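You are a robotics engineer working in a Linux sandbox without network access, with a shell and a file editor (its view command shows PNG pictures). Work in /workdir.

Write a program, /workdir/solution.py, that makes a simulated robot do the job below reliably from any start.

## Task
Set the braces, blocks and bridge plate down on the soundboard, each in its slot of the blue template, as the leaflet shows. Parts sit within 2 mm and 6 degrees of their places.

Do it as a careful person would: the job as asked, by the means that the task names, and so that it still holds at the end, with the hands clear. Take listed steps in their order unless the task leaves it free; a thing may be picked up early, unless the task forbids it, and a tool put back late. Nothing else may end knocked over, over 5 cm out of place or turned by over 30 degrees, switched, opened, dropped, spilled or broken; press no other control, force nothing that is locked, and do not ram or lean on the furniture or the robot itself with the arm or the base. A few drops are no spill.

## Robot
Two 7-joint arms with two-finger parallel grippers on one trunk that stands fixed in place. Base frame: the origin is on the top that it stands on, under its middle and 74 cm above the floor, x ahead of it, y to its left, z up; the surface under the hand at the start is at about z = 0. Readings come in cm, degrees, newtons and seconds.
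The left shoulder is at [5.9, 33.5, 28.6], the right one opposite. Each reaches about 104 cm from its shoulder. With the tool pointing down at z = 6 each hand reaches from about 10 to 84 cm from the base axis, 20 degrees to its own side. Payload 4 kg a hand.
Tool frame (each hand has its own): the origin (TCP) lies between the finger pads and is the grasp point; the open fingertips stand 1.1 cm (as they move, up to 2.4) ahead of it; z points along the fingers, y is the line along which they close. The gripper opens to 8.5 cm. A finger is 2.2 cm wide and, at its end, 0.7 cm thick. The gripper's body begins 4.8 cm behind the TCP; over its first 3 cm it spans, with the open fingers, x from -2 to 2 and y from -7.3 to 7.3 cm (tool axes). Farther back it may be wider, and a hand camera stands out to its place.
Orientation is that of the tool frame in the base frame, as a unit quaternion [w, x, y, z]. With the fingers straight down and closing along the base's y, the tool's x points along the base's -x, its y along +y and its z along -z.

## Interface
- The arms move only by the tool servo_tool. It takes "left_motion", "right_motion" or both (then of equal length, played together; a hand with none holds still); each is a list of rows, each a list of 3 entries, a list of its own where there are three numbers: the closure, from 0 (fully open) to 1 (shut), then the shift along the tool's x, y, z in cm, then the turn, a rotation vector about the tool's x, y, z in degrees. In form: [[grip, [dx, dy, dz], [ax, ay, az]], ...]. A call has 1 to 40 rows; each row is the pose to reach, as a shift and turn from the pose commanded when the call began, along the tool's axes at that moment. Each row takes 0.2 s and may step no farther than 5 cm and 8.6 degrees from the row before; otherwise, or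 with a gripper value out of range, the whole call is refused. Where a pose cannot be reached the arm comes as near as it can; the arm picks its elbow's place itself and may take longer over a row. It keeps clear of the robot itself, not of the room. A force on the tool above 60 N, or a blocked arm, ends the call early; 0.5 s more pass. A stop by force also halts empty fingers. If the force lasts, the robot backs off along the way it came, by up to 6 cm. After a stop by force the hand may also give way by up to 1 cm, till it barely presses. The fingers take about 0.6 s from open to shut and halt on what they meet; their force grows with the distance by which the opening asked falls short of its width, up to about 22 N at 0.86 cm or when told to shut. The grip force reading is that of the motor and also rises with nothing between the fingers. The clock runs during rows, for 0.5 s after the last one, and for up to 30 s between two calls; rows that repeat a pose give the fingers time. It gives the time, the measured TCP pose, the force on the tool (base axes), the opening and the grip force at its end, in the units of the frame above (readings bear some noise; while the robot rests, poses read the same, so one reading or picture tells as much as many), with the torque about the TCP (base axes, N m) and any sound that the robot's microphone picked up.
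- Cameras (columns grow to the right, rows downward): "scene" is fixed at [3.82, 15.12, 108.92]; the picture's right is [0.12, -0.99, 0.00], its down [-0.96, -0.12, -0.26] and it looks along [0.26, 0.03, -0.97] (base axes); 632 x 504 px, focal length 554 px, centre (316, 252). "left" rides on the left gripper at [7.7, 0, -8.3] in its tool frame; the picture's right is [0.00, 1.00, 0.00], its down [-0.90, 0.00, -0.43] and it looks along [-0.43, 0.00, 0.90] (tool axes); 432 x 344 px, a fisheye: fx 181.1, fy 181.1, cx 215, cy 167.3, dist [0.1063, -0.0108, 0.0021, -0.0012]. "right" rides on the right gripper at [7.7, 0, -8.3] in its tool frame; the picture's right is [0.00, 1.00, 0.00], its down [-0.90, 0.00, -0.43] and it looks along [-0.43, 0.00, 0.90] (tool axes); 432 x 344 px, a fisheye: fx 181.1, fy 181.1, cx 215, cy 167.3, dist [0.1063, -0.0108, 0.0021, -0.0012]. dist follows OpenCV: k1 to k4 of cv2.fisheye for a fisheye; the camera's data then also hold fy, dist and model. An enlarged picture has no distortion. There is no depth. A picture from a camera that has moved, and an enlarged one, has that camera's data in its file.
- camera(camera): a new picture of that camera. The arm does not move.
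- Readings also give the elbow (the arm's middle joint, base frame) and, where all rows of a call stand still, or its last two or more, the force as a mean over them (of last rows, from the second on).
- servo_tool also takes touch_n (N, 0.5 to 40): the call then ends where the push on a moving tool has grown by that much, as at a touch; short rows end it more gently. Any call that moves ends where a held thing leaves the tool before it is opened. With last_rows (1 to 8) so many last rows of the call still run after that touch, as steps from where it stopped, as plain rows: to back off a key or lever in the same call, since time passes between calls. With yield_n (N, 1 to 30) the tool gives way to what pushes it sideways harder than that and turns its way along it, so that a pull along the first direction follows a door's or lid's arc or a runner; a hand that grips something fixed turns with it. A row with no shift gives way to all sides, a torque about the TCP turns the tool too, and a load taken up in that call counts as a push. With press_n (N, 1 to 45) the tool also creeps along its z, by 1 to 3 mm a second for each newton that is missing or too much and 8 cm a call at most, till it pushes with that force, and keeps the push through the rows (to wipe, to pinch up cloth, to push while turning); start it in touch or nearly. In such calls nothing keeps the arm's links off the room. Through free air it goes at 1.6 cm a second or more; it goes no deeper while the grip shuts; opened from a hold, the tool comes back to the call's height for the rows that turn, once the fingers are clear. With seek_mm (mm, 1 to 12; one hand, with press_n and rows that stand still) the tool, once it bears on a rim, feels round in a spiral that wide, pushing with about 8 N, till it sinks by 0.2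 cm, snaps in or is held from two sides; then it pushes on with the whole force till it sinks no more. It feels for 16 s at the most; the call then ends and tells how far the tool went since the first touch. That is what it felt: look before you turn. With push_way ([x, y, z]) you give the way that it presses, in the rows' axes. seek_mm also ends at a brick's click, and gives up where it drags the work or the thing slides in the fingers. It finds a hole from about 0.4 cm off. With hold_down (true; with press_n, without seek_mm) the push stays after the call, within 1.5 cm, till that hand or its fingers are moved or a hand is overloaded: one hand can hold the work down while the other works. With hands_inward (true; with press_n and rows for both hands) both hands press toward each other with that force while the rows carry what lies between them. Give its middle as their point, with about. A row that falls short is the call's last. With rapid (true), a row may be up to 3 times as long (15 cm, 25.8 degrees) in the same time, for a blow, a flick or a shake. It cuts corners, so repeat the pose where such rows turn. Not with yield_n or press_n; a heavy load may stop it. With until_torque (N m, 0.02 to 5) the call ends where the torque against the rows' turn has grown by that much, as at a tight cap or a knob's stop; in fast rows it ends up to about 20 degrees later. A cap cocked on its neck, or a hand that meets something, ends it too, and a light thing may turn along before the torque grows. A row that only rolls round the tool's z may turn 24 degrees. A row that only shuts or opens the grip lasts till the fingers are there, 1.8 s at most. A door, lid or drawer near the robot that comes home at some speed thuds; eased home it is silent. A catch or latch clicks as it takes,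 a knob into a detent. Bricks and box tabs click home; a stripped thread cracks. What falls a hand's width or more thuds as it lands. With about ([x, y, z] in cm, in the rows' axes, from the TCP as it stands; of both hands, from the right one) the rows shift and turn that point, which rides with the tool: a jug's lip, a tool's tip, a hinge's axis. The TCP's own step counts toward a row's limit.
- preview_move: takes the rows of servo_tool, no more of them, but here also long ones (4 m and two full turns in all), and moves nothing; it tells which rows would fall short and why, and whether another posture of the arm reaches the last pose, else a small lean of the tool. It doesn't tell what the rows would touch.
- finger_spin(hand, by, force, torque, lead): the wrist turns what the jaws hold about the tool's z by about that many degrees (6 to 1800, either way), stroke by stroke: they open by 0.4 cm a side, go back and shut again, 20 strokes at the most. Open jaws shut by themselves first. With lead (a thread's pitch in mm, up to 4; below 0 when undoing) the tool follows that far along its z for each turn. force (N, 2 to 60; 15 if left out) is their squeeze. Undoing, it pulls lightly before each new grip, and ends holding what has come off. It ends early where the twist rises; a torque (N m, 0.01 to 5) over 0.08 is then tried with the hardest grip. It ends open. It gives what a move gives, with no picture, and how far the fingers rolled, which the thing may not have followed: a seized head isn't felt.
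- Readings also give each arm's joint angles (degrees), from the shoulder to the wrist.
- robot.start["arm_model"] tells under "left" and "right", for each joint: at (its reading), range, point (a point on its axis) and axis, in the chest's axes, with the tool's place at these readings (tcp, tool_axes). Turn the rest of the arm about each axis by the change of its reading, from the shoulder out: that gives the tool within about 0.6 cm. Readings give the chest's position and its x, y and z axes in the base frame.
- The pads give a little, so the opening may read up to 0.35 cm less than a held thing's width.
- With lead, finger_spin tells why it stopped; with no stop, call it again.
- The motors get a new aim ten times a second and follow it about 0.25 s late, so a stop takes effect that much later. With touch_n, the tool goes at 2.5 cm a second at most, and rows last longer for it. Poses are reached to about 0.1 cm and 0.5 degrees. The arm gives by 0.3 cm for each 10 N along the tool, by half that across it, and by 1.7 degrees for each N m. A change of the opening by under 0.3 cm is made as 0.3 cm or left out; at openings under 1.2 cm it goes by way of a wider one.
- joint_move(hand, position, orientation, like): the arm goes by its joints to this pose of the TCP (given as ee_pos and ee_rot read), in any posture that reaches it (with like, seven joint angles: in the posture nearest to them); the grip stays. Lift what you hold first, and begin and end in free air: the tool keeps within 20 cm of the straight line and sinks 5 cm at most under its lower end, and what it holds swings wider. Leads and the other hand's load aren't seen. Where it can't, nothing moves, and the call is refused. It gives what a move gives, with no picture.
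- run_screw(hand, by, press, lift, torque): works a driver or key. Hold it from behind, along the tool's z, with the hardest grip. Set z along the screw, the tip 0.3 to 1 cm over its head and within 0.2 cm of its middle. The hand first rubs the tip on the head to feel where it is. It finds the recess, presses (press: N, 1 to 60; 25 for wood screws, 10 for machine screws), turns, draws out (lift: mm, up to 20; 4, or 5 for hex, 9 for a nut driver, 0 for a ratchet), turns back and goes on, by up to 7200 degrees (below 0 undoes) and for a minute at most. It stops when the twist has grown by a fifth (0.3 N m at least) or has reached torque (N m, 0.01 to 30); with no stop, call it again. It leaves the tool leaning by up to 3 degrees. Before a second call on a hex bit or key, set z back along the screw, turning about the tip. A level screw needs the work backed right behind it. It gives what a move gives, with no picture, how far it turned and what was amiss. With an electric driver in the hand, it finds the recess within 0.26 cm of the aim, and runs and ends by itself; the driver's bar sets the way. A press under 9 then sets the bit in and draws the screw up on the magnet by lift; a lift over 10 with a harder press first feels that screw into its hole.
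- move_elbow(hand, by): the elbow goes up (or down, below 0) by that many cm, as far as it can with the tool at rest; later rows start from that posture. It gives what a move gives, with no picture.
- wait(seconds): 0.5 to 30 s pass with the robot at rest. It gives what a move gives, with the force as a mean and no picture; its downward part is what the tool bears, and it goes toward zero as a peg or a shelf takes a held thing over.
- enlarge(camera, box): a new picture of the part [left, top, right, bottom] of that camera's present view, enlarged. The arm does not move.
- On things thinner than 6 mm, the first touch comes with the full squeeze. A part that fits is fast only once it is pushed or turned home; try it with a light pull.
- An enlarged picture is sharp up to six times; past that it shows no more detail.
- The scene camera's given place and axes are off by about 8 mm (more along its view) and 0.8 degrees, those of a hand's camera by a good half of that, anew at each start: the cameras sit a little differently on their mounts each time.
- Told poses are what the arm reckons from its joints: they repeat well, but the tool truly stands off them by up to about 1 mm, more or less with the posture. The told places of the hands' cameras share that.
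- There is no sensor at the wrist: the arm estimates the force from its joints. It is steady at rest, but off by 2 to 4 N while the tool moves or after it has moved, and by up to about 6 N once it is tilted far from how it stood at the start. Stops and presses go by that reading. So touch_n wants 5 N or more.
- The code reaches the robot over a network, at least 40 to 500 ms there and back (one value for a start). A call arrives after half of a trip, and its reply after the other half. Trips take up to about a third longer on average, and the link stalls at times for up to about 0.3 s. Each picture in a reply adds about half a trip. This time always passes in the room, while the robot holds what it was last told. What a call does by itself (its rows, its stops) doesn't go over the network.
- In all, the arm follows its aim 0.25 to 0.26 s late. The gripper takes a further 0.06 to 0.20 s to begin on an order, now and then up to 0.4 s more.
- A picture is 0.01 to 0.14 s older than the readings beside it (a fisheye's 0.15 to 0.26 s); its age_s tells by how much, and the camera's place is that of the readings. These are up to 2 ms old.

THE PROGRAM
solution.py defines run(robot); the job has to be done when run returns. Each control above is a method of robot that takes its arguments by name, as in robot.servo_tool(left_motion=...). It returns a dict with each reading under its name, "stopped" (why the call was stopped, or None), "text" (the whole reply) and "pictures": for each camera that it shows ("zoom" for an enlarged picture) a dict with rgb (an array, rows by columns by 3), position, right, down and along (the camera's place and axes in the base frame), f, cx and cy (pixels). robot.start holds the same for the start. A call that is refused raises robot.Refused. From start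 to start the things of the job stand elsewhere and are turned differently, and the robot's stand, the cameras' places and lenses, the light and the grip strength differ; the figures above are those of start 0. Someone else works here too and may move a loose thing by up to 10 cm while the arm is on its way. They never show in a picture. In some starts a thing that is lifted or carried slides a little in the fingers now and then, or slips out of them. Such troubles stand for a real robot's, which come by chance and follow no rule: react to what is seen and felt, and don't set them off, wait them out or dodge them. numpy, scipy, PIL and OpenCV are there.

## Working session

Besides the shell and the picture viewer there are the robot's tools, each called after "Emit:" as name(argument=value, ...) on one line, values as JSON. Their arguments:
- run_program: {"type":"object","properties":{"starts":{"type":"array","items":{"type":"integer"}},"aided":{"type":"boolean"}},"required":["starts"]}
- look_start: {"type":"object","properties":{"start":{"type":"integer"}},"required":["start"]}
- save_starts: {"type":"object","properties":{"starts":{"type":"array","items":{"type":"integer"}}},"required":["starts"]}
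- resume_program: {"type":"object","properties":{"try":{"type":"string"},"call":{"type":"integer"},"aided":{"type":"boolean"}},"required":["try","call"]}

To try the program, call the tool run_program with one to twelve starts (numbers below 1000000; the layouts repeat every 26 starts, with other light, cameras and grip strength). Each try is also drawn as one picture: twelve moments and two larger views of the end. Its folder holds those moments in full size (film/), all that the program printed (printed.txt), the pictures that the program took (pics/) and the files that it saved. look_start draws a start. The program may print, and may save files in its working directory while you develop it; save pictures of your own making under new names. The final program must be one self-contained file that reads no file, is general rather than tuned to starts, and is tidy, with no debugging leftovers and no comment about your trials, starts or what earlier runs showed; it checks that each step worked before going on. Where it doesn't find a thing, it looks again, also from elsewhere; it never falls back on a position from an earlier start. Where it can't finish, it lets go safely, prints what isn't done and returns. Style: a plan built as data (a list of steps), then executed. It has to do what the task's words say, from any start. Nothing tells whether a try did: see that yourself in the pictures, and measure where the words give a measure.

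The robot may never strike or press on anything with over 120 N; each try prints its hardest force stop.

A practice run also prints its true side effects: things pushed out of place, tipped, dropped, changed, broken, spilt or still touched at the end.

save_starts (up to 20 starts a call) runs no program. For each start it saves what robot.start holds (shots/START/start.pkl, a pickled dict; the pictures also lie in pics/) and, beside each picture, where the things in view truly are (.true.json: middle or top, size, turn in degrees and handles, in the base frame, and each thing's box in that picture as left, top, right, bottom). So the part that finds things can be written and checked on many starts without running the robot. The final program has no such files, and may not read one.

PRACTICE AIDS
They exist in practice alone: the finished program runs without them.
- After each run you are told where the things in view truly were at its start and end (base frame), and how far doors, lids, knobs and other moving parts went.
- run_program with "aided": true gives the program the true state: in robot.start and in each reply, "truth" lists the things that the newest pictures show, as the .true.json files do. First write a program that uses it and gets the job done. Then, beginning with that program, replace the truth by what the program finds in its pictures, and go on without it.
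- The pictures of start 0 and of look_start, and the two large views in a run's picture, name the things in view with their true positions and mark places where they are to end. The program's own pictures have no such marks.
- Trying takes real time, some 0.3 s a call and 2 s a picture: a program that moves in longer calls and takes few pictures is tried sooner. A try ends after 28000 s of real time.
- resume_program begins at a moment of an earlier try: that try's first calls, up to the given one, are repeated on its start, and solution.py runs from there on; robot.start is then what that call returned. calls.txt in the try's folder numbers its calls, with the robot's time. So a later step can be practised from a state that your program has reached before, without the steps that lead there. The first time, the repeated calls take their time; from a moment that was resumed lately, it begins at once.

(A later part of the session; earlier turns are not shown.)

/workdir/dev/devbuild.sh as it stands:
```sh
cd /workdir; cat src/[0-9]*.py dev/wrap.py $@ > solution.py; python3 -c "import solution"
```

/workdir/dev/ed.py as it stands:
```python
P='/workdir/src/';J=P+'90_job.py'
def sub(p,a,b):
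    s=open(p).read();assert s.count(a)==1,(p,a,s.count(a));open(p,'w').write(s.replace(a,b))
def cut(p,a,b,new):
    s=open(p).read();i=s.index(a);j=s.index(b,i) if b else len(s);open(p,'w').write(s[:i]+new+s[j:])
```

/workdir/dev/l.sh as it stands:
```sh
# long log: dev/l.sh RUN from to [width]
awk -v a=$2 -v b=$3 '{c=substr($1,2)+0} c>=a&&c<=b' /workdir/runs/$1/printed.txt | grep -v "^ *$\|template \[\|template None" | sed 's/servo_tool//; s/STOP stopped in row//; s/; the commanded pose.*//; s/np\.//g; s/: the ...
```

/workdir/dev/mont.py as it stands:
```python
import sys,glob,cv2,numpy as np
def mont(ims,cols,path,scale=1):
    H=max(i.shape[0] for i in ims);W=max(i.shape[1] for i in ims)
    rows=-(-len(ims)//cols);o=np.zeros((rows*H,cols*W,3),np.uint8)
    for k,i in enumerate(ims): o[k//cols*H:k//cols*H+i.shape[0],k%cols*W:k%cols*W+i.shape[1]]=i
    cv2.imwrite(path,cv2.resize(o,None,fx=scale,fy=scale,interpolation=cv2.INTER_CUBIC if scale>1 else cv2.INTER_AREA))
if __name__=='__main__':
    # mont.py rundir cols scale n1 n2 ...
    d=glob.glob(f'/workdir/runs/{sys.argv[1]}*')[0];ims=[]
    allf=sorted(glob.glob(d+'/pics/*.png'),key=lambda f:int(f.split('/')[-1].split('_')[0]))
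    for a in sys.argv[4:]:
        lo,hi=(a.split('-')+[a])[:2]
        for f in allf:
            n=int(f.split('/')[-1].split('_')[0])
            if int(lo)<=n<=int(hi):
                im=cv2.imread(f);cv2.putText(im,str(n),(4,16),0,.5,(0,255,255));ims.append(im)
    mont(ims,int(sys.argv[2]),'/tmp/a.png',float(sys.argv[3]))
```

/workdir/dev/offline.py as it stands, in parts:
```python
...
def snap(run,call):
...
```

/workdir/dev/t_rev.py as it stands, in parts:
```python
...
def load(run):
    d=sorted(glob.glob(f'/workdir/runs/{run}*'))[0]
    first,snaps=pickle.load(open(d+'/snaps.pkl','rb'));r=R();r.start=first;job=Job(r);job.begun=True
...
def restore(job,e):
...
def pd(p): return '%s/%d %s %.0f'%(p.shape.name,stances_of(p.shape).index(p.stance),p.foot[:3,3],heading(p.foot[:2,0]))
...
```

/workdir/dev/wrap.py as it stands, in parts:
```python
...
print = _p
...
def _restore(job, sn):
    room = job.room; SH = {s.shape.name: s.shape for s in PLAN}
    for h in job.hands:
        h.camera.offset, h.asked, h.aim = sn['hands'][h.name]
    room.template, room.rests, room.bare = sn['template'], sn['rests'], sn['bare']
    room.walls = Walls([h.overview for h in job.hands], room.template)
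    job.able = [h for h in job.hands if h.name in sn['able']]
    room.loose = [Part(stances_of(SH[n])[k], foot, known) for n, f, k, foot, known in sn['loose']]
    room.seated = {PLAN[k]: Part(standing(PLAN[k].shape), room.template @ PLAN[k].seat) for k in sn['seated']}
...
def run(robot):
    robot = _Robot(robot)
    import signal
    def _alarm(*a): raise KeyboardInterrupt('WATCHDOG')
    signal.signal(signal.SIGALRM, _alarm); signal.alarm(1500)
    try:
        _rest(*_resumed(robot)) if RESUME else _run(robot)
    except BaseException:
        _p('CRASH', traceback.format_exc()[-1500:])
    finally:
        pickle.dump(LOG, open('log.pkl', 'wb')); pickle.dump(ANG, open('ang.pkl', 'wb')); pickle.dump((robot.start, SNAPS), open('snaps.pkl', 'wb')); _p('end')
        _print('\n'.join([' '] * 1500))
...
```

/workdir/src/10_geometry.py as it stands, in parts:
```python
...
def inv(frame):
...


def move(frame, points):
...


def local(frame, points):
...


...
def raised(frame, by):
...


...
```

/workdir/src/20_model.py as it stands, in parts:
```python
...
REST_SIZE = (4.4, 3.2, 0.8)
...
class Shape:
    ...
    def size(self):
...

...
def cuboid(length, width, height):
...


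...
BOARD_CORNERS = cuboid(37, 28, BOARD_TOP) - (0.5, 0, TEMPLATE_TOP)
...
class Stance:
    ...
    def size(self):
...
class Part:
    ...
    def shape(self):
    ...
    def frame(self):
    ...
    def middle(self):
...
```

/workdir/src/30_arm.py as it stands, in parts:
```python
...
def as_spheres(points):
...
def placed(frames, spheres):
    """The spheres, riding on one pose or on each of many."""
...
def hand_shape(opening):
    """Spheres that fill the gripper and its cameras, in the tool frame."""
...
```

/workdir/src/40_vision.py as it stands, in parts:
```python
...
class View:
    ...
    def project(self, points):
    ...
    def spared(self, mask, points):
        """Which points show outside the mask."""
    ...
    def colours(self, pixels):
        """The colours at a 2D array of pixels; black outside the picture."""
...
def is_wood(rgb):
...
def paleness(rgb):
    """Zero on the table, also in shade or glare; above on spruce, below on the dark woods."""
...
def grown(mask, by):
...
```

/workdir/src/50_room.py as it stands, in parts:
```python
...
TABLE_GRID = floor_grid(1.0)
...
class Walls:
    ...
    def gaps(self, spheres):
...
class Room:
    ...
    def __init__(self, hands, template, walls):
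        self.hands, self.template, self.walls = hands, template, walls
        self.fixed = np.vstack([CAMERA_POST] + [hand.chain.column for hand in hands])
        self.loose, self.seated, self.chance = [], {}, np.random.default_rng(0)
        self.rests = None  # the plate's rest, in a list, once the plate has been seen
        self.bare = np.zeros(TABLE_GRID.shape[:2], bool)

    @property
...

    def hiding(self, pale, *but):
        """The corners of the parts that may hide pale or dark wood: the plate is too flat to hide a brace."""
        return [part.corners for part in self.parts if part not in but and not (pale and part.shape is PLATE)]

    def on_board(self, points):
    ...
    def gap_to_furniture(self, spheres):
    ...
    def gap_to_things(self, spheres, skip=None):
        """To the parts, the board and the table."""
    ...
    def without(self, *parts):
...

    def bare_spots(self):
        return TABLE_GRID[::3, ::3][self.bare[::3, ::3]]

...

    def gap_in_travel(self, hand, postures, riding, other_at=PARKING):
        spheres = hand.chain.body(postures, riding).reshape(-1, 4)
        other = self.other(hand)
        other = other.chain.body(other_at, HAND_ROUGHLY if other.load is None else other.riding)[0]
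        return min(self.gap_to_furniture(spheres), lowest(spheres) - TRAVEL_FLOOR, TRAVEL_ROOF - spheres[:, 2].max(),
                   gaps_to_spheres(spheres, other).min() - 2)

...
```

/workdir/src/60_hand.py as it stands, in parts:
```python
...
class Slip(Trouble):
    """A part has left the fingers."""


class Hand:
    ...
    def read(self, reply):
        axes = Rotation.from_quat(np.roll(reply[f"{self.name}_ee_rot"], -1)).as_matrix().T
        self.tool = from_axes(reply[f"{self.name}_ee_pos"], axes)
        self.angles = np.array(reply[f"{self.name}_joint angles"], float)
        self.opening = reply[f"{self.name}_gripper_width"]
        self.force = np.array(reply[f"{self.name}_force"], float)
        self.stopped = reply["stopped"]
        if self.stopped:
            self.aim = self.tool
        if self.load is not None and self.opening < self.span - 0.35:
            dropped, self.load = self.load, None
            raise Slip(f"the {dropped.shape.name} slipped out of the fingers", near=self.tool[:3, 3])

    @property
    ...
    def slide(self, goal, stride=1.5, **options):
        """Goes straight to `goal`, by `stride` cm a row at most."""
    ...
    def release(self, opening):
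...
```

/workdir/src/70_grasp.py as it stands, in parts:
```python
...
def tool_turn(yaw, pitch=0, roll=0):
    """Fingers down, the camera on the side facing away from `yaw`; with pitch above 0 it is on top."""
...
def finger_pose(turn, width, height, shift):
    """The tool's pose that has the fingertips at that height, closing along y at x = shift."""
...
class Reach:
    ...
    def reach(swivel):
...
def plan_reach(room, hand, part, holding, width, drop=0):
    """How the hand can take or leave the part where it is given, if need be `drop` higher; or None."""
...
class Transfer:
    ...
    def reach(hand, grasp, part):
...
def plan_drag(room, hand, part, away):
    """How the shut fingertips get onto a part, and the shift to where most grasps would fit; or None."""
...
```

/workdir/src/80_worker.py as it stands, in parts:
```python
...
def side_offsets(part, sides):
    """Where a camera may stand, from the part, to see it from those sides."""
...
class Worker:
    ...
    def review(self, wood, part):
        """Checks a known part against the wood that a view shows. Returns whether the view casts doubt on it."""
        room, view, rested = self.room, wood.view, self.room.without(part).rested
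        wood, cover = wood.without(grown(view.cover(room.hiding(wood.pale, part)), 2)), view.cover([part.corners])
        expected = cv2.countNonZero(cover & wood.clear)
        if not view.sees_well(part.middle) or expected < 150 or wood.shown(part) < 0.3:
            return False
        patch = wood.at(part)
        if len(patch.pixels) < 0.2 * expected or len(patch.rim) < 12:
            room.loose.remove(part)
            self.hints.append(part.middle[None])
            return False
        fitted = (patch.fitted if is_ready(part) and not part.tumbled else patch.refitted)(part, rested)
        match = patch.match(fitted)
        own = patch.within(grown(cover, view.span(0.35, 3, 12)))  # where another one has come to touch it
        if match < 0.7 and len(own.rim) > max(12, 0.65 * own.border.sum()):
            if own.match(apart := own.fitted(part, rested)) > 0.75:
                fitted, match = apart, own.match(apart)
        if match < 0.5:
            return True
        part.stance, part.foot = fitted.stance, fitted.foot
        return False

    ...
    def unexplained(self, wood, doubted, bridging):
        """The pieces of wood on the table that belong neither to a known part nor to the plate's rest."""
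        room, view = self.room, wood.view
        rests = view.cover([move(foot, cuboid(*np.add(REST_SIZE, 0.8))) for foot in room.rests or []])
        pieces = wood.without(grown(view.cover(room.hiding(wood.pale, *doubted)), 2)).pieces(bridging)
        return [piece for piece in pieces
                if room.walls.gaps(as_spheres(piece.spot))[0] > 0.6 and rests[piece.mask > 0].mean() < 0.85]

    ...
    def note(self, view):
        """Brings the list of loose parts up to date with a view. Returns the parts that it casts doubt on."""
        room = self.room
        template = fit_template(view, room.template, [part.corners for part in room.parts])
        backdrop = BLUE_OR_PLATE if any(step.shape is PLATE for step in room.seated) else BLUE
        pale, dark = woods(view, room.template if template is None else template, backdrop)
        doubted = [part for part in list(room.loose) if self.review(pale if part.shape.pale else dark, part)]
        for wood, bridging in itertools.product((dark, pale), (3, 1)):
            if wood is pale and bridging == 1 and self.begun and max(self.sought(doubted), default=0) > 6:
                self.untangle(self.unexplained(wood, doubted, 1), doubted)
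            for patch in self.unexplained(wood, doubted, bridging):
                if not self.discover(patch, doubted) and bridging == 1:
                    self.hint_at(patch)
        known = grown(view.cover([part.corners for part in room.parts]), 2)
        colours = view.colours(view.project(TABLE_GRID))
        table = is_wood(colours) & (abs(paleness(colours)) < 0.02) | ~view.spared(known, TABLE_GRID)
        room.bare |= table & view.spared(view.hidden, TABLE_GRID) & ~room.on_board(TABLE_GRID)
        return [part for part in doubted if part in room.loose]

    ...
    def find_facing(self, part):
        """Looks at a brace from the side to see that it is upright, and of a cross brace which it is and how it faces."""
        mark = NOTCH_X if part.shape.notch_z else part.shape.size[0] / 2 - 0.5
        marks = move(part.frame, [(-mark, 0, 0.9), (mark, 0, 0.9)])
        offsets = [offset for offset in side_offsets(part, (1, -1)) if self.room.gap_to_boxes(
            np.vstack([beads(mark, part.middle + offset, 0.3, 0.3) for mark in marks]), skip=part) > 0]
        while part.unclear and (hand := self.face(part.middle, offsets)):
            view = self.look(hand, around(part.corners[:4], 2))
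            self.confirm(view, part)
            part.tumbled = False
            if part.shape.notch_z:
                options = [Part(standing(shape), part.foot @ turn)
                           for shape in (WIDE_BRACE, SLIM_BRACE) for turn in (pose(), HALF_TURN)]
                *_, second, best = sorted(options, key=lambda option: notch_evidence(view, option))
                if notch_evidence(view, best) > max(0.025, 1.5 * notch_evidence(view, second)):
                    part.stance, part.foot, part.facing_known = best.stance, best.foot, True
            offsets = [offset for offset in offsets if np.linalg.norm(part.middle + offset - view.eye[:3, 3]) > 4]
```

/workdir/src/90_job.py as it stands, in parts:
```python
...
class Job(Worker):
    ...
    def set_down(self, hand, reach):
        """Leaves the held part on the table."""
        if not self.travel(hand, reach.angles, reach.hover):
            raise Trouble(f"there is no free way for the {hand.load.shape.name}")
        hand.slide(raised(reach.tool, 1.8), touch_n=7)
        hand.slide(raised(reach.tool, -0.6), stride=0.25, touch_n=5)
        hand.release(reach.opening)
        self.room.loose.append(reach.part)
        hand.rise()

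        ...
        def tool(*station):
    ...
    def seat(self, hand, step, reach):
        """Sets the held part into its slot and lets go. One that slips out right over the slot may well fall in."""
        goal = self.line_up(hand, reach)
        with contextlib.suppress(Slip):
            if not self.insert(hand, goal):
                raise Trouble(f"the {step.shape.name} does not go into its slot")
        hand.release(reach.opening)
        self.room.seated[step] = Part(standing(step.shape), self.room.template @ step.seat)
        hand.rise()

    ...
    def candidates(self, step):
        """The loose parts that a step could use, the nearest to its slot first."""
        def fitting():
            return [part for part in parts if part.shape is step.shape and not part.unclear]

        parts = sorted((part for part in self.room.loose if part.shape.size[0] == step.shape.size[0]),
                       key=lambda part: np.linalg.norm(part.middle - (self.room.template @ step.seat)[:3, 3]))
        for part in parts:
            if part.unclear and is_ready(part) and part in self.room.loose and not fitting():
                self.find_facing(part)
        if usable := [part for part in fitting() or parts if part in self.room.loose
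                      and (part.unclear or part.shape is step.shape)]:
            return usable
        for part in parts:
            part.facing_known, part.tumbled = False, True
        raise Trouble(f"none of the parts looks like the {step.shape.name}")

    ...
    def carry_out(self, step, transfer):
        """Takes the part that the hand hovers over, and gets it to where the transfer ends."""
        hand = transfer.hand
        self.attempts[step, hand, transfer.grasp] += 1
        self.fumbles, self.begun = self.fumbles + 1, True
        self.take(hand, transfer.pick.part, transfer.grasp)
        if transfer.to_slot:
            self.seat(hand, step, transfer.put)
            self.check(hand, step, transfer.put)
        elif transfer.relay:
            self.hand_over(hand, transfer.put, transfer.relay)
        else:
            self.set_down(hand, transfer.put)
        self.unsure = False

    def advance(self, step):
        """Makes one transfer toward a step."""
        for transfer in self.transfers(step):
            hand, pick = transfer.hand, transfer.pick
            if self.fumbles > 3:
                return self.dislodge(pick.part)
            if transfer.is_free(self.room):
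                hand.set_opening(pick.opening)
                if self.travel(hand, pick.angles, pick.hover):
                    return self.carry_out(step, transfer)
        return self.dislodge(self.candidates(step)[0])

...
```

View /tmp/a.png

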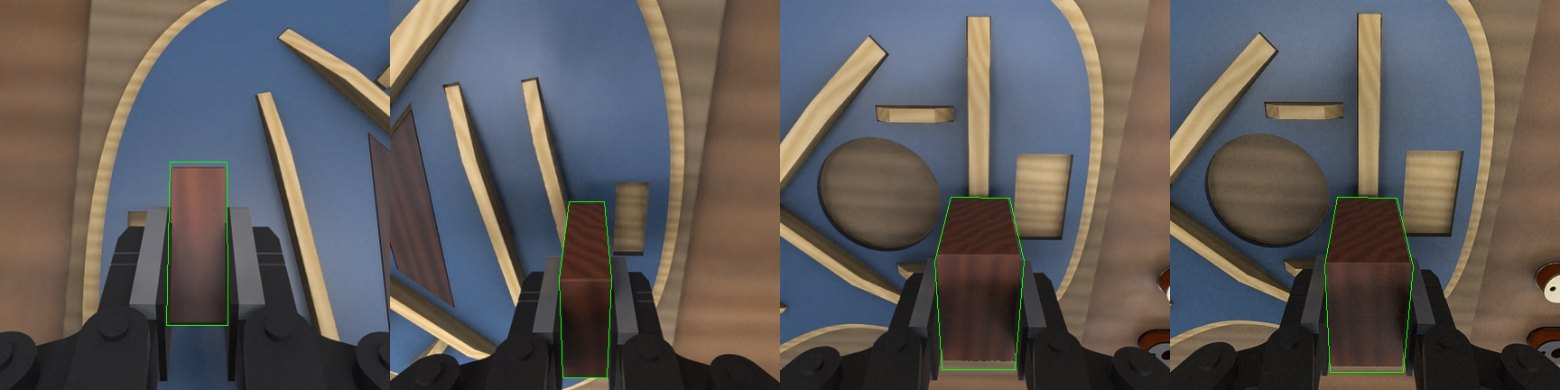

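```bash
cd /workdir; python3 - <<'E'
import glob
exec(open('/workdir/dev/ed.py').read())
F=lambda n:glob.glob(f'/workdir/src/{n}_*')[0]
sub(F(50),'''        self.bare = np.zeros(TABLE_GRID.shape[:2], bool)
''','''        self.votes = np.zeros(TABLE_GRID.shape[:2], int)  # how much more often each spot showed bare than not
        self.bare = self.votes > 0
''')
cut(F(50),"    def bare_spots(self):","    def gap_in_travel(",'''    def vote(self, votes):
        """Keeps the map of table that is bare all round. It ends with the board's neck: other work may lie beyond."""
        self.votes += votes
        ours = local(self.template, TABLE_GRID)[..., 0] < BOARD_CORNERS[:, 0].max()
        bare = np.uint8((self.votes > 0) & ours & ~self.on_board(TABLE_GRID))
        self.bare = cv2.erode(bare, None, iterations=2, borderValue=0) > 0

    def bare_spots(self):
        return TABLE_GRID[::3, ::3][self.bare[::3, ::3]]

    def is_bare(self, spheres):
        cells = (spheres[:, :2] - TABLE_GRID[0, 0, :2]).round().astype(int).clip(0, np.subtract(self.bare.shape, 1))
        return self.bare[tuple(cells.T)].all()

''')
sub(F(80),'''        known = grown(view.cover([part.corners for part in room.parts]), 2)
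''','''        known = grown(view.cover([part.corners for part in room.loose]), 2)
''')
sub(F(80),'''        room.bare |= table & view.spared(view.hidden, TABLE_GRID) & ~room.on_board(TABLE_GRID)
''','''        room.vote(np.where(table, 1, -1) * view.spared(view.hidden, TABLE_GRID))
''')
# rest masked while a known brace is checked
sub(F(80),'''        wood, cover = wood.without(grown(view.cover(room.hiding(wood.pale, part)), 2)), view.cover([part.corners])
''','''        hiding = room.hiding(wood.pale, part) + (room.rest_corners() if wood.pale else [])
        wood, cover = wood.without(grown(view.cover(hiding), 2)), view.cover([part.corners])
''')
sub(F(80),'''view.cover([move(foot, cuboid(*np.add(REST_SIZE, 0.8))) for foot in room.rests or []])''','''view.cover(room.rest_corners(0.8))''')
sub(F(50),'''    def hiding(self, pale, *but):''','''    def rest_corners(self, larger=0.2):
        return [move(foot, cuboid(*np.add(REST_SIZE, larger))) for foot in self.rests or []]

    def hiding(self, pale, *but):''')
# turned is not dropped
sub(F(60),'''            dropped, self.load = self.load, None
            raise Slip(f"the {dropped.shape.name} slipped out of the fingers", near=self.tool[:3, 3])
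''','''            name, self.span = self.load.shape.name, self.opening
            if self.opening > 0.37:
                raise Slip(f"the {name} turned in the fingers", near=self.tool[:3, 3])
            self.load = None
            raise Slip(f"the {name} slipped out of the fingers", near=self.tool[:3, 3])
''')
sub(F(60),'''"""A part has left the fingers."""''','''"""A part has turned in the fingers, or has left them."""''')
sub(J,'''        hand.slide(raised(reach.tool, 1.8), touch_n=7)
        hand.slide(raised(reach.tool, -0.6), stride=0.25, touch_n=5)
        hand.release(reach.opening)
''','''        with contextlib.suppress(Slip):
            hand.slide(raised(reach.tool, 1.8), touch_n=7)
            hand.slide(raised(reach.tool, -0.6), stride=0.25, touch_n=5)
        hand.release(max(reach.opening, hand.opening + 0.7))
''')
# every fruitless advance counts
sub(J,"        self.fumbles, self.begun = self.fumbles + 1, True\n","        self.begun = True\n")
sub(J,'''        """Makes one transfer toward a step."""
''','''        """Makes one transfer toward a step."""
        self.fumbles += 1
''')
sub(J,"            if self.fumbles > 3:","            if self.fumbles > FUMBLES:")
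sub(J,"and part in self.room.loose and not fitting():","and part in self.room.loose and not fitting() and self.fumbles <= FUMBLES:")
sub(J,"\nPECKS = ","FUMBLES = 4        # tries in a row to take a part, before it is dragged elsewhere\n\nPECKS = ")
sub(F(80),'''side_offsets(part, (1, -1)) if''','''side_offsets(part, self.room.chance.permutation((1, -1))) if''')
E
sed -n 1,12p src/90_job.py; cat > /tmp/d7.py <<'E'
exec(open('/workdir/dev/t_rev.py').read().split("if __name__")[0])
ims=[]
for run in sys.argv[1:]:
    job,L=load(run);room=job.room;old=np.zeros_like(room.bare);_,snaps=pickle.load(open(sorted(glob.glob(f'/workdir/runs/{run}*'))[0]+'/snaps.pkl','rb'));c0=min(snaps)
    def show(bare):
        im=np.zeros(bare.shape+(3,),np.uint8);im[cv2.erode(np.uint8(bare),None,iterations=2)>0]=(0,0,200);im[room.bare]+=np.uint8((0,200,0));im[room.on_board(TABLE_GRID)]=(200,100,0)
        ims.append(cv2.resize(im[::-1,::-1],None,fx=2,fy=2,interpolation=0))
    done=False
    for c,e in L.items():
        if c>c0 and not done: show(snaps[c0]['bare']);done=True
        if e['load']: continue
        v=restore(job,e)
        nxt=min([k for k in L if k>c],default=c);restore(job,L[nxt]);v.camera.offset=e['offset'] if c>c0 else L[nxt]['offset'] if L[nxt]['hand']==e['hand'] else e['offset']
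        known=grown(v.cover([p.corners for p in room.loose]),2);col=v.colours(v.project(TABLE_GRID))
        room.vote(np.where(is_wood(col)&(abs(paleness(col))<0.02)|~v.spared(known,TABLE_GRID),1,-1)*v.spared(v.hidden,TABLE_GRID))
    show(snaps[max(snaps)]['bare'])
cv2.imwrite('/tmp/a.png',np.vstack([np.hstack(ims[0::2]),np.hstack(ims[1::2])]))
E
timeout 250 python3 /tmp/d7.py 039_start19 036_start31 036_start28 036_start42
```

```text
# ---------------------------------------------------------------- the job

VIEW_HEIGHT = 2.0  # of a held part over the template while both are measured: clear of the seated braces
SUNK = 0.15        # over its seat, a part counts as in its slot
THIN = 1.0         # a lower part leaves the fingers so little hold that its height has to be felt
ATTEMPTS = 24      # transfers that a step may take
FUMBLES = 4        # tries in a row to take a part, before it is dragged elsewhere

PECKS = [move(flat(0, 0, 0, 137.5 * turn), (0.035 * turn ** 0.5, 0, 0)) for turn in range(45)]  # an even spread
```

View /tmp/a.png

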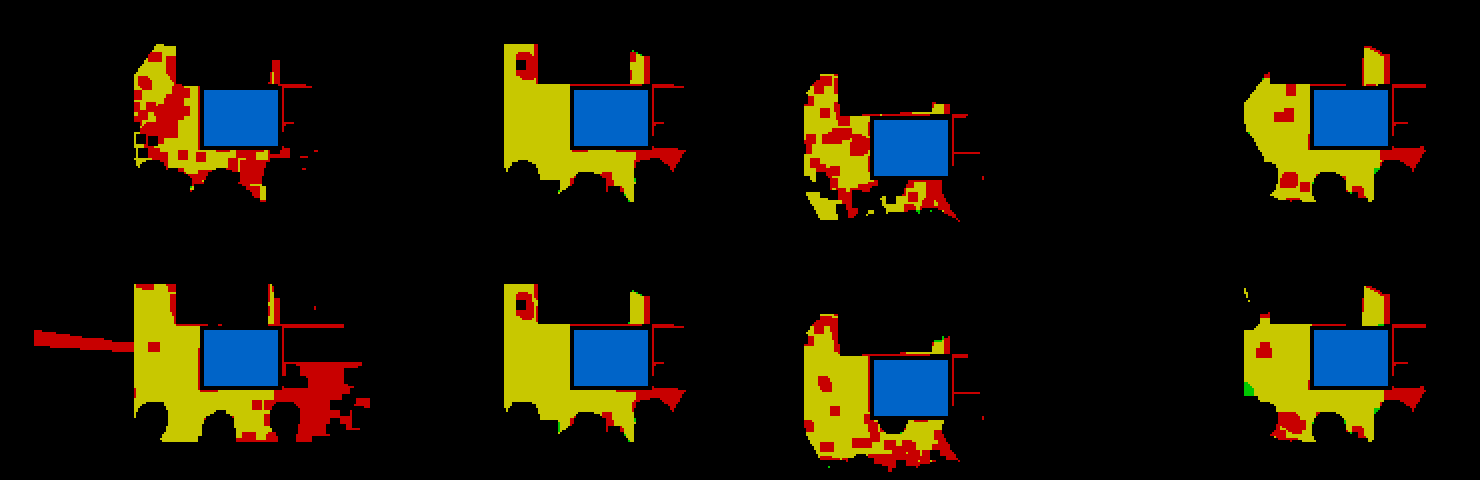

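```bash
cd /workdir; sed -i 's/room.vote(np.where(table, 1, -1)/room.vote(np.where(table, 3, -1)/' src/80_worker.py; sed -i 's/# how much more often each spot showed bare than not/# for and against each spot being bare/' src/50_room.py; sed -i 's/signal.alarm(1500)/signal.alarm(2400)/' dev/wrap.py; sed -i "s/room.template, room.rests, room.bare = sn\['template'\], sn\['rests'\], sn\['bare'\]/room.template, room.rests, room.bare = sn['template'], sn['rests'], sn['bare']; room.votes = 9 * cv2.dilate(np.uint8(room.bare), None, iterations=2).astype(int)/" dev/wrap.py; timeout 100 python3 dev/t_rev.py 039_start3 37.6,30.5 525 531 551; sh dev/devbuild.sh dev/bench.py; cat > dev/tsum.sh <<'E'
cd /workdir; for d in runs/$1*; do echo "== $(basename $d) $(grep -E 'Not done|All parts|CRASH' $d/printed.txt | cut -c1-60)"; grep -E "Trouble|BENCH" $d/printed.txt | sed -E 's/^\[([0-9]+) [0-9]+s\] (Trouble: )?(the )?/\1 /; s/ out of the fingers//; s/ cross brace//; s/does not look as it did/LOOK/; s/is not where it was/MOVED/; s/there is no room for the fingers at the/NOROOM/; s/BENCH DROP ([a-z ]*).*/DROP \1/; s/short brace/sb/; s/ tone bar/-t/; s/had to be dragged clear/DRAG/; s/does not go into its slot/NOGO/; s/ block//; s/\.$//' | awk '/DROP/{d=1;print;next} /slipped/&&d{d=0;next} {print}' | cut -c1-48 | tr '\n' '|'; echo; done
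E
```

```text
525 short brace/0 [37.62 30.55  0.  ] 160 -> short brace/0 [37.67 30.65  0.  ] 160  ['0.52 0.68 shown 0.88'] true [37.6, 30.5, 0.7] 159.0 180
531 short brace/0 [37.61 30.54  0.  ] 158 -> short brace/0 [37.66 30.61  0.  ] 160  ['0.54 0.69 shown 0.91'] true [37.6, 30.5, 0.7] 159.0 180
551 short brace/0 [37.61 30.51  0.  ] 159 -> short brace/0 [37.64 30.62  0.  ] 160  ['0.54 0.68 shown 0.90'] true [37.6, 30.5, 0.7] 159.0 180
```

Emit:
run_program(starts=[3,4,5,6,8,9], aided=true)

```text
start 3: the program ran to its end; ended at 908 s after 547 calls; force stops 0; side effects: none; picture: runs/040_start3/film.png
truly, at the start (base frame, cm): wide cross brace middle [35.2, 26.4, 0.8], turned 4.0 degrees; slim cross brace middle [39.7, 23.1, 0.8], turned 0.0 degrees; transverse bar middle [39.5, 17.9, 0.9], turned 0.0 degrees; long tone bar middle [37.3, 12.2, 0.7], turned 17.0 degrees; short tone bar middle [16.6, 39.5, 0.7], turned -30.0 degrees; short brace middle [23.9, 31.8, 0.7], turned -123.0 degrees; short brace middle [56.8, 32.3, 0.7], turned 150.0 degrees; short brace middle [18.2, 11.6, 0.7], turned 155.0 degrees; short brace middle [50.7, 7.7, 0.7], turned 148.0 degrees; short brace middle [33.0, 40.5, 0.7], turned -37.0 degrees; short brace middle [56.2, 36.7, 0.7], turned -104.0 degrees; neck block middle [11.2, 1.7, 2.5], turned 87.0 degrees; tail block middle [5.3, 20.6, 2.5], turned 105.0 degrees; bridge plate middle [40.3, 32.7, 1.1], turned -94.0 degrees; plate rest middle [40.3, 32.7, 0.4], turned -94.0 degrees; leaflet middle [64.1, 2.3, 13.3], turned -90.0 degrees
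truly, at the end (base frame, cm): wide cross brace middle [35.2, 26.4, 0.8], turned 4.0 degrees; slim cross brace middle [39.7, 23.1, 0.8], turned 0.0 degrees; transverse bar middle [39.5, 17.9, 0.9], turned 0.0 degrees; long tone bar middle [37.3, 12.2, 0.7], turned 17.0 degrees; short tone bar middle [16.6, 39.5, 0.7], turned -30.0 degrees; short brace middle [31.5, -19.2, 2.1], turned -90.0 degrees; short brace middle [68.0, 42.8, 0.3], turned 93.0 degrees; short brace middle [39.9, -19.2, 2.1], turned 90.0 degrees; short brace middle [44.3, -6.4, 2.1], turned 135.0 degrees; short brace middle [29.8, -9.2, 2.1], turned -135.0 degrees; short brace middle [41.7, -9.2, 2.1], turned -45.0 degrees; neck block middle [11.2, 1.7, 2.5], turned 87.0 degrees; tail block middle [5.3, 20.6, 2.5], turned 105.0 degrees; bridge plate middle [35.7, -5.8, 1.7], turned -90.0 degrees

start 4: the program ran to its end; ended at 2955 s after 1329 calls; force stops 0; side effects: none; picture: runs/040_start4/film.png
truly, at the start (base frame, cm): wide cross brace middle [37.6, 67.4, 0.8], turned 5.0 degrees; slim cross brace middle [41.7, 63.1, 0.8], turned 0.0 degrees; transverse bar middle [54.6, 77.0, 0.9], turned -176.0 degrees; long tone bar middle [36.6, 60.6, 0.7], turned 0.0 degrees; short tone bar middle [11.8, 47.6, 0.7], turned 167.0 degrees; short brace middle [19.1, 71.2, 0.7], turned 156.0 degrees; short brace middle [53.3, 68.4, 0.7], turned -126.0 degrees; short brace middle [28.8, 55.4, 0.7], turned -45.0 degrees; short brace middle [21.2, 66.4, 0.7], turned -115.0 degrees; short brace middle [35.0, 80.1, 0.7], turned 123.0 degrees; neck block middle [12.7, 67.2, 2.5], turned 171.0 degrees; tail block middle [36.0, 51.7, 2.5], turned -70.0 degrees; bridge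 plate middle [38.3, 72.4, 1.1], turned -89.0 degrees; bar magnet middle [37.4, -1.4, 1.8], turned -90.0 degrees; base plate middle [43.9, -1.4, 2.2], turned -90.0 degrees; cream coil middle [29.5, 1.8, 0.7], turned -90.0 degrees
truly, at the end (base frame, cm): wide cross brace middle [37.6, 67.4, 0.8], turned 5.0 degrees; slim cross brace middle [41.7, 63.1, 0.8], turned 0.0 degrees; transverse bar middle [54.6, 77.0, 0.9], turned -176.0 degrees; long tone bar middle [36.6, 60.6, 0.7], turned 0.0 degrees; short tone bar middle [11.8, 47.6, 0.7], turned 167.0 degrees; short brace middle [44.4, 33.5, 2.1], turned -46.0 degrees; short brace middle [31.6, 20.8, 2.1], turned 91.0 degrees; short brace middle [44.1, 51.0, 0.3], turned -180.0 degrees; short brace middle [39.8, 20.8, 2.1], turned -90.0 degrees; short brace middle [17.0, 14.9, 0.7], turned 0.0 degrees; short brace middle [41.7, 30.8, 2.1], turned 135.0 degrees; neck block middle [12.7, 67.2, 2.5], turned 171.0 degrees; tail block middle [36.0, 51.7, 2.5], turned -70.0 degrees; bridge plate middle [35.7, 34.2, 1.7], turned -90.0 degrees

start 5: the program ran to its end; ended at 1812 s after 1065 calls; force stops 0; side effects: none; picture: runs/040_start5/film.png
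truly, at the start (base frame, cm): wide cross brace middle [42.4, 27.7, 0.8], turned 4.0 degrees; slim cross brace middle [27.7, 22.3, 0.8], turned 0.0 degrees; transverse bar middle [40.2, 19.4, 0.9], turned 0.0 degrees; long tone bar middle [45.6, 13.5, 0.7], turned -9.0 degrees; short tone bar middle [12.4, 15.7, 0.7], turned -18.0 degrees; short brace middle [49.3, 9.1, 0.7], turned -19.0 degrees; short brace middle [21.2, 18.9, 0.7], turned 5.0 degrees; short brace middle [19.6, 32.3, 0.7], turned -96.0 degrees; short brace middle [26.2, 35.6, 0.7], turned -103.0 degrees; short brace middle [17.2, -2.2, 0.7], turned -158.0 degrees; short brace middle [23.4, 28.1, 0.7], turned 141.0 degrees; neck block middle [58.6, 31.6, 2.5], turned 137.0 degrees; tail block middle [34.5, 12.5, 2.5], turned -179.0 degrees; bridge plate middle [45.0, 35.6, 1.1], turned -106.0 degrees; leaflet middle [64.2, 3.0, 13.3], turned -90.0 degrees; plate rest middle [45.0, 35.6, 0.4], turned -106.0 degrees
truly, at the end (base frame, cm): wide cross brace middle [34.1, -9.6, 2.2], turned -45.0 degrees; slim cross brace middle [37.4, -9.6, 2.2], turned -135.0 degrees; transverse bar middle [35.8, -22.1, 2.3], turned 0.0 degrees; long tone bar middle [36.2, -1.5, 2.2], turned 12.0 degrees; short tone bar middle [34.4, 1.3, 2.2], turned 12.0 degrees; short brace middle [41.7, -9.2, 2.1], turned -45.0 degrees; short brace middle [29.7, -9.2, 2.1], turned -135.0 degrees; short brace middle [44.4, -6.4, 2.1], turned 135.0 degrees; short brace middle [27.1, -6.5, 2.1], turned -135.0 degrees; short brace middle [39.8, -19.2, 2.1], turned -90.0 degrees; short brace middle [31.5, -19.2, 2.1], turned 90.0 degrees; neck block middle [35.7, -25.3, 4.0], turned -91.0 degrees; tail block middle [35.7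, 4.7, 4.0], turned 90.0 degrees; bridge plate middle [35.8, -5.8, 1.7], turned -90.0 degrees

start 6: the program ran to its end; ended at 1364 s after 901 calls; force stops 0; side effects: none; picture: runs/040_start6/film.png
truly, at the start (base frame, cm): wide cross brace middle [38.6, 18.8, 0.8], turned 0.0 degrees; slim cross brace middle [37.1, 23.6, 0.8], turned 0.0 degrees; transverse bar middle [42.5, 11.3, 0.9], turned -10.0 degrees; long tone bar middle [43.5, 15.6, 0.7], turned 6.0 degrees; short tone bar middle [49.9, 36.0, 0.7], turned 138.0 degrees; short brace middle [16.1, 26.0, 0.7], turned -178.0 degrees; short brace middle [26.3, 28.2, 0.7], turned -130.0 degrees; short brace middle [5.1, 16.3, 0.7], turned 82.0 degrees; short brace middle [14.9, 3.1, 0.7], turned -11.0 degrees; short brace middle [10.9, 26.3, 0.7], turned -176.0 degrees; short brace middle [34.6, 37.3, 0.7], turned 166.0 degrees; neck block middle [12.3, 15.1, 2.5], turned -109.0 degrees; tail block middle [21.7, 33.2, 2.5], turned -77.0 degrees; bridge plate middle [39.7, 30.2, 1.1], turned -127.0 degrees; leaflet middle [64.2, 0.2, 13.3], turned -92.0 degrees
truly, at the end (base frame, cm): wide cross brace middle [34.1, -9.6, 2.2], turned -45.0 degrees; slim cross brace middle [37.3, -9.7, 2.2], turned -135.0 degrees; transverse bar middle [35.7, -22.1, 2.3], turned 0.0 degrees; long tone bar middle [36.2, -1.5, 2.2], turned -169.0 degrees; short tone bar middle [34.4, 1.3, 2.2], turned 11.0 degrees; short brace middle [41.7, -9.2, 2.1], turned 135.0 degrees; short brace middle [31.5, -19.3, 2.1], turned 90.0 degrees; short brace middle [27.1, -6.5, 2.1], turned -135.0 degrees; short brace middle [39.9, -19.3, 2.1], turned 90.0 degrees; short brace middle [29.7, -9.2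, 2.1], turned 45.0 degrees; short brace middle [44.3, -6.5, 2.1], turned 135.0 degrees; neck block middle [35.7, -25.3, 4.0], turned -90.0 degrees; tail block middle [35.7, 4.6, 4.0], turned 90.0 degrees; bridge plate middle [35.7, -5.8, 1.7], turned -90.0 degrees

start 8: the program ran to its end; ended at 2114 s after 1291 calls; force stops 0; side effects: none; picture: runs/040_start8/film.png
truly, at the start (base frame, cm): wide cross brace middle [41.4, 37.2, 0.8], turned -2.0 degrees; slim cross brace middle [39.7, 33.1, 0.8], turned 0.0 degrees; transverse bar middle [33.7, 27.8, 0.9], turned 14.0 degrees; long tone bar middle [5.0, 13.6, 0.7], turned -85.0 degrees; short tone bar middle [32.6, 49.1, 0.7], turned -178.0 degrees; short brace middle [45.1, 47.2, 0.7], turned -25.0 degrees; short brace middle [30.3, 41.1, 0.7], turned 54.0 degrees; short brace middle [15.7, 41.1, 0.7], turned -139.0 degrees; short brace middle [48.8, 22.3, 0.7], turned 72.0 degrees; short brace middle [54.4, 47.7, 0.7], turned -8.0 degrees; short brace middle [19.0, 22.4, 0.7], turned 115.0 degrees; neck block middle [14.2, 7.0, 2.5], turned 85.0 degrees; tail block middle [20.7, 37.9, 2.5], turned 54.0 degrees; bridge plate middle [42.1, 41.9, 1.1], turned -85.0 degrees; plate rest middle [42.1, 41.9, 0.4], turned -85.0 degrees; leaflet middle [63.3, 2.3, 13.3], turned -86.0 degrees
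truly, at the end (base frame, cm): wide cross brace middle [34.1, 0.4, 2.2], turned -45.0 degrees; slim cross brace middle [37.3, 0.4, 2.2], turned -135.0 degrees; transverse bar middle [33.9, 26.7, 0.5], turned 13.0 degrees; long tone bar middle [36.2, 8.5, 2.2], turned 11.0 degrees; short tone bar middle [32.0, 52.8, 0.3], turned 172.0 degrees; short brace middle [44.4, 3.6, 2.1], turned -45.0 degrees; short brace middle [31.5, -9.2, 2.1], turned 90.0 degrees; short brace middle [41.7, 0.8, 2.1], turned 135.0 degrees; short brace middle [39.9, -9.3, 2.1], turned 90.0 degrees; short brace middle [27.0, 3.5, 2.1], turned 45.0 degrees; short brace middle [29.7, 0.9, 2.1], turned -135.0 degrees; neck block middle [14.2, 7.0, 2.5], turned 85.0 degrees; tail block middle [20.7, 37.9, 2.5], turned 54.0 degrees; bridge plate middle [35.7, 4.2, 1.7], turned -90.0 degrees

start 9: the program ran to its end; ended at 1235 s after 758 calls; force stops 0; side effects: none; picture: runs/040_start9/film.png
truly, at the start (base frame, cm): wide cross brace middle [35.7, 27.6, 0.8], turned -3.0 degrees; slim cross brace middle [39.6, 23.7, 0.8], turned 0.0 degrees; transverse bar middle [39.4, 18.9, 0.9], turned 7.0 degrees; long tone bar middle [18.8, 16.9, 0.7], turned 7.0 degrees; short tone bar middle [32.9, 11.5, 0.7], turned -15.0 degrees; short brace middle [16.4, 12.0, 0.7], turned -153.0 degrees; short brace middle [48.5, 12.2, 0.7], turned -102.0 degrees; short brace middle [10.2, 1.7, 0.7], turned -64.0 degrees; short brace middle [41.9, 12.4, 0.7], turned -128.0 degrees; short brace middle [11.7, 23.0, 0.7], turned -70.0 degrees; short brace middle [16.7, 29.2, 0.7], turned 145.0 degrees; neck block middle [30.6, 36.1, 2.5], turned -1.0 degrees; tail block middle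 [24.0, 21.7, 2.5], turned -104.0 degrees; bridge plate middle [43.3, 34.1, 1.1], turned -96.0 degrees; plate rest middle [43.3, 34.1, 0.4], turned -96.0 degrees; leaflet middle [64.4, 9.2, 13.3], turned -91.0 degrees
truly, at the end (base frame, cm): wide cross brace middle [34.1, -9.6, 2.2], turned -45.0 degrees; slim cross brace middle [37.4, -9.6, 2.2], turned -135.0 degrees; transverse bar middle [35.7, -22.1, 2.3], turned 0.0 degrees; long tone bar middle [36.2, -1.5, 2.2], turned 12.0 degrees; short tone bar middle [34.4, 1.3, 2.2], turned 11.0 degrees; short brace middle [29.8, -9.1, 2.1], turned 45.0 degrees; short brace middle [41.7, -9.2, 2.1], turned -45.0 degrees; short brace middle [31.5, -19.3, 2.1], turned 91.0 degrees; short brace middle [39.9, -19.2, 2.1], turned -90.0 degrees; short brace middle [44.4, -6.5, 2.1], turned -45.0 degrees; short brace middle [27.0, -6.4, 2.1], turned 45.0 degrees; neck block middle [35.7, -25.3, 4.0], turned -89.0 degrees; tail block middle [35.7, 4.6, 4.0], turned -90.0 degrees; bridge plate middle [35.7, -5.8, 1.7], turned -90.0 degrees
```

```bash
cd /workdir; sh dev/tsum.sh 040 | cut -c1-1500
```

```text
== 040_start3 [547 398s] Not done: short brace, wide cross brace, slim cro
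118 NOROOM sb|204 DROP sb |274 DROP sb |298 sb MOVED|303 NOROOM sb|378 DROP sb |474 there is no way to take the sb|479 there is no way to take the sb|482 there is no way to take the sb|485 there is no way to take the sb|488 there is no way to take the sb|491 there is no way to take the sb|494 there is no way to take the sb|497 there is no way to take the sb|500 there is no way to take the sb|503 there is no way to take the sb|506 there is no way to take the sb|509 there is no way to take the sb|512 there is no way to take the sb|515 there is no way to take the sb|518 there is no way to take the sb|521 there is no way to take the sb|524 there is no way to take the sb|527 there is no way to take the sb|530 there is no way to take the sb|533 there is no way to take the sb|536 there is no way to take the sb|539 there is no way to take the sb|542 there is no way to take the sb|545 there is no way to take the sb|
== 040_start4 [1328 1386s] Not done: short brace, short brace, wide cross 
70 DROP bridge plate |162 DROP sb |281 DROP sb |369 sb MOVED|394 hands cannot get together|436 DROP sb |458 sb MOVED|479 hands cannot get together|518 hands cannot get together|557 hands cannot get together|596 hands cannot get together|624 NOROOM sb|647 hands cannot get together|675 NOROOM sb|700 hands cannot get together|739 hands cannot get together|781 hands cannot get together|826 hands cannot get together|871 hands cannot get together|927 hands cannot get together|978 hands cannot get together|1030 hands cannot get together|1087 hands cannot get together|1142 hands cannot get together|1199 hands cannot get together|1252 hands cannot get together|1305 hands cannot get together|
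== 040_start5 [1065 623s] All parts sit in their slots.
72 DROP bridge plate |170 DROP sb |238 DROP sb |301 DROP sb |373 sb MOVED|437 DROP sb |549 DROP sb |575 sb MOVED|709 DROP wide |943 neck MOVED|967 DROP neck |
== 040_start6 [901 490s] All parts sit in their slots.
122 DROP sb |302 DROP sb |327 sb MOVED|427 DROP wide |455 sb has come out of its slot|662 DROP long-t |782 DROP transverse bar |
== 040_start8 [1287 841s] Not done: short tone bar, transverse bar, tail b
88 DROP bridge plate |181 DROP sb |248 DROP sb |351 DROP sb |512 fingers met something at the sb|538 fingers missed the sb|562 DROP sb |581 NOROOM sb|605 fingers missed the sb|615 NOROOM sb|630 fingers met something at the sb|642 sb DRAG|666 fingers met something at the sb|684 fingers met something at the sb|791 DROP wide |807 wide LOOK|817 transverse bar LOOK|823 wide MOVED|847 fingers missed the wide|864 transverse bar DRAG|978 DROP slim |1081 DROP long-t |1185 short-t LOOK|1209 DROP short-t |1222 there is no way to take the short-t|1225 there is no way to take the short-t|1228 there is no way to take the short-t|1231 there is no way to take the short-t|1234 there is no way to take the short-t|1237 there is no way to take the short-t|1240 there is no way to take the short-t|1243 there is no way to take the short-t|1246 there is no way to take the short-t|1249 there is no way to take the short-t|1252 there is no way to take the short-t|1255 there is no way to take the short-t|1258 there is no way to take the short-t|1261 there is no way to take the short-t|1264 there is no way to take the short-t|1267 there is no way to take the short-t|1270 there is no way to take the short-t|1273 there is no way to take the short-t|1276 there is no way to take the short-t|1279 there is no way to take the short-t|1282 there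 is no way to take the short-t|1285 there is no way to take the short-t|
== 040_start9 [758 431s] All parts sit in their slots.
201 DROP sb |297 DROP sb |351 sb MOVED|415 DROP sb |
```

```bash
cd /workdir; sh dev/l.sh 040_start4 369 400 230 | grep -v again | head -14; sh dev/l.sh 040_start4 479 520 230 | grep -v again | head; cat > /tmp/d5.py <<'E'
exec(open('/workdir/dev/t_rev.py').read().split("if __name__")[0])
for run,call,xy in (('040_start3',480,(68,42.8)),('040_start8',1226,(32,52.8))):
    job,step=snap(run,call);_,L=load(run);c=min(k for k in L if k>=call+3)
    room=job.room;v=restore(job,L[c]);job.begun=True;job.note(v)
    part=min(room.loose,key=lambda p:np.linalg.norm(p.middle[:2]-xy));print(pd(part),room.walls.sides,room.walls.gaps(as_spheres(part.corners)).min())
    for hand in job.hands:
        best=[]
        for pitch in (0,22,-22,42,62):
            for roll in (0,15,30,45):
              for yaw in range(0,360,15):
                t=inv(part.stance.frame) @ finger_pose(tool_turn(yaw, pitch,roll), 0, part.stance.size[2] + 0.3, 0)
                sp=placed(part.frame@t,hand_shape(0.7))
                best.append((round(room.gap_to_furniture(sp),1),pitch,roll,yaw,round(room.gap_to_things(sp,skip=part),1),int(bool(plan_reach(room,hand,part,t,0)))))
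        print(hand.name,sum(b[-1] for b in best),[b for b in best if b[-1]][:4],sorted(best)[-3:], plan_drag(room,hand,part,np.zeros(3)))
E
timeout 300 python3 /tmp/d5.py | sed 's/np.float64//g'; python3 dev/lg.py 040_start3 2 0.9 470-479; cp /tmp/a.png /tmp/b.png; python3 dev/lg.py 040_start8 2 0.9 1222-1225; python3 -c "
import cv2,numpy as np
a,b=cv2.imread('/tmp/a.png'),cv2.imread('/tmp/b.png');cv2.imwrite('/tmp/a.png',np.hstack([b[:388],a[:388]]))"
```

```text
[369 222s]    near [28.92 51.21  0.65]
[369 222s] Trouble: the short brace is not where it was.
[369 222s] STEP 5 short brace 9
[372 229s] take short brace FALLEN2 [28.92 51.21  0.  ] -179.7 left cost 1.4 lean [12. -0.] x 0.4 open 2.0
[388 236s]    took w=0.60
[388 236s] hand over at [37.17  9.88 12.39] taker cost 9.2 w 3.4
[394 248s] Trouble: the hands cannot get together.
[394 249s] set down short brace FALLEN2 [17. 15.  0.] 90.0
[479 314s] Trouble: the hands cannot get together.
[479 316s] set down short brace FALLEN2 [17. 15.  0.] 0.0
[483 326s]      {'touch_n': 5}  9 (left hand)
[488 328s]    overview -++++
[491 330s]    overview +?++?
[495 332s]    seated? [True_]
[498 333s]    seated? [True_]
[498 333s] STEP 5 short brace 9
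[500 337s] take short brace FALLEN2 [17. 15.  0.] 0.0 left cost 1.2 lean [-12.   0.] x 0.1 open 2.0
[513 343s]    took w=0.60
short brace/1 [68.1 42.8  0. ] -87 [(array([ 1., -0.,  0.]), (74.4792088289824)), (array([0., 1., 0.]), (44.04187012879644)), (array([-0., -1., -0.]), (54.978883308540865))] -0.5586387544520193
left 0 [] [((-0.5), 42, 45, 255, (0.3), 0), ((-0.4), 42, 45, 270, (0.3), 0), ((-0.4), 62, 45, 270, (0.5), 0)] None
right 0 [] [((-0.5), 42, 45, 255, (0.3), 0), ((-0.4), 42, 45, 270, (0.3), 0), ((-0.4), 62, 45, 270, (0.5), 0)] None
short tone bar/1 [32.  52.9  0. ] -8 [(array([ 1., -0.,  0.]), (73.98564466668516)), (array([0., 1., 0.]), (54.03311717408145)), (array([-0., -1., -0.]), (70.47364728482233))] -0.2539164218431651
left 0 [] [((-0.4), 62, 45, 210, (0.5), 0), ((-0.4), 62, 45, 225, (0.5), 0), ((-0.4), 62, 45, 240, (0.5), 0)] None
right 0 [] [((-0.4), 62, 45, 210, (0.5), 0), ((-0.4), 62, 45, 225, (0.5), 0), ((-0.4), 62, 45, 240, (0.5), 0)] None
```

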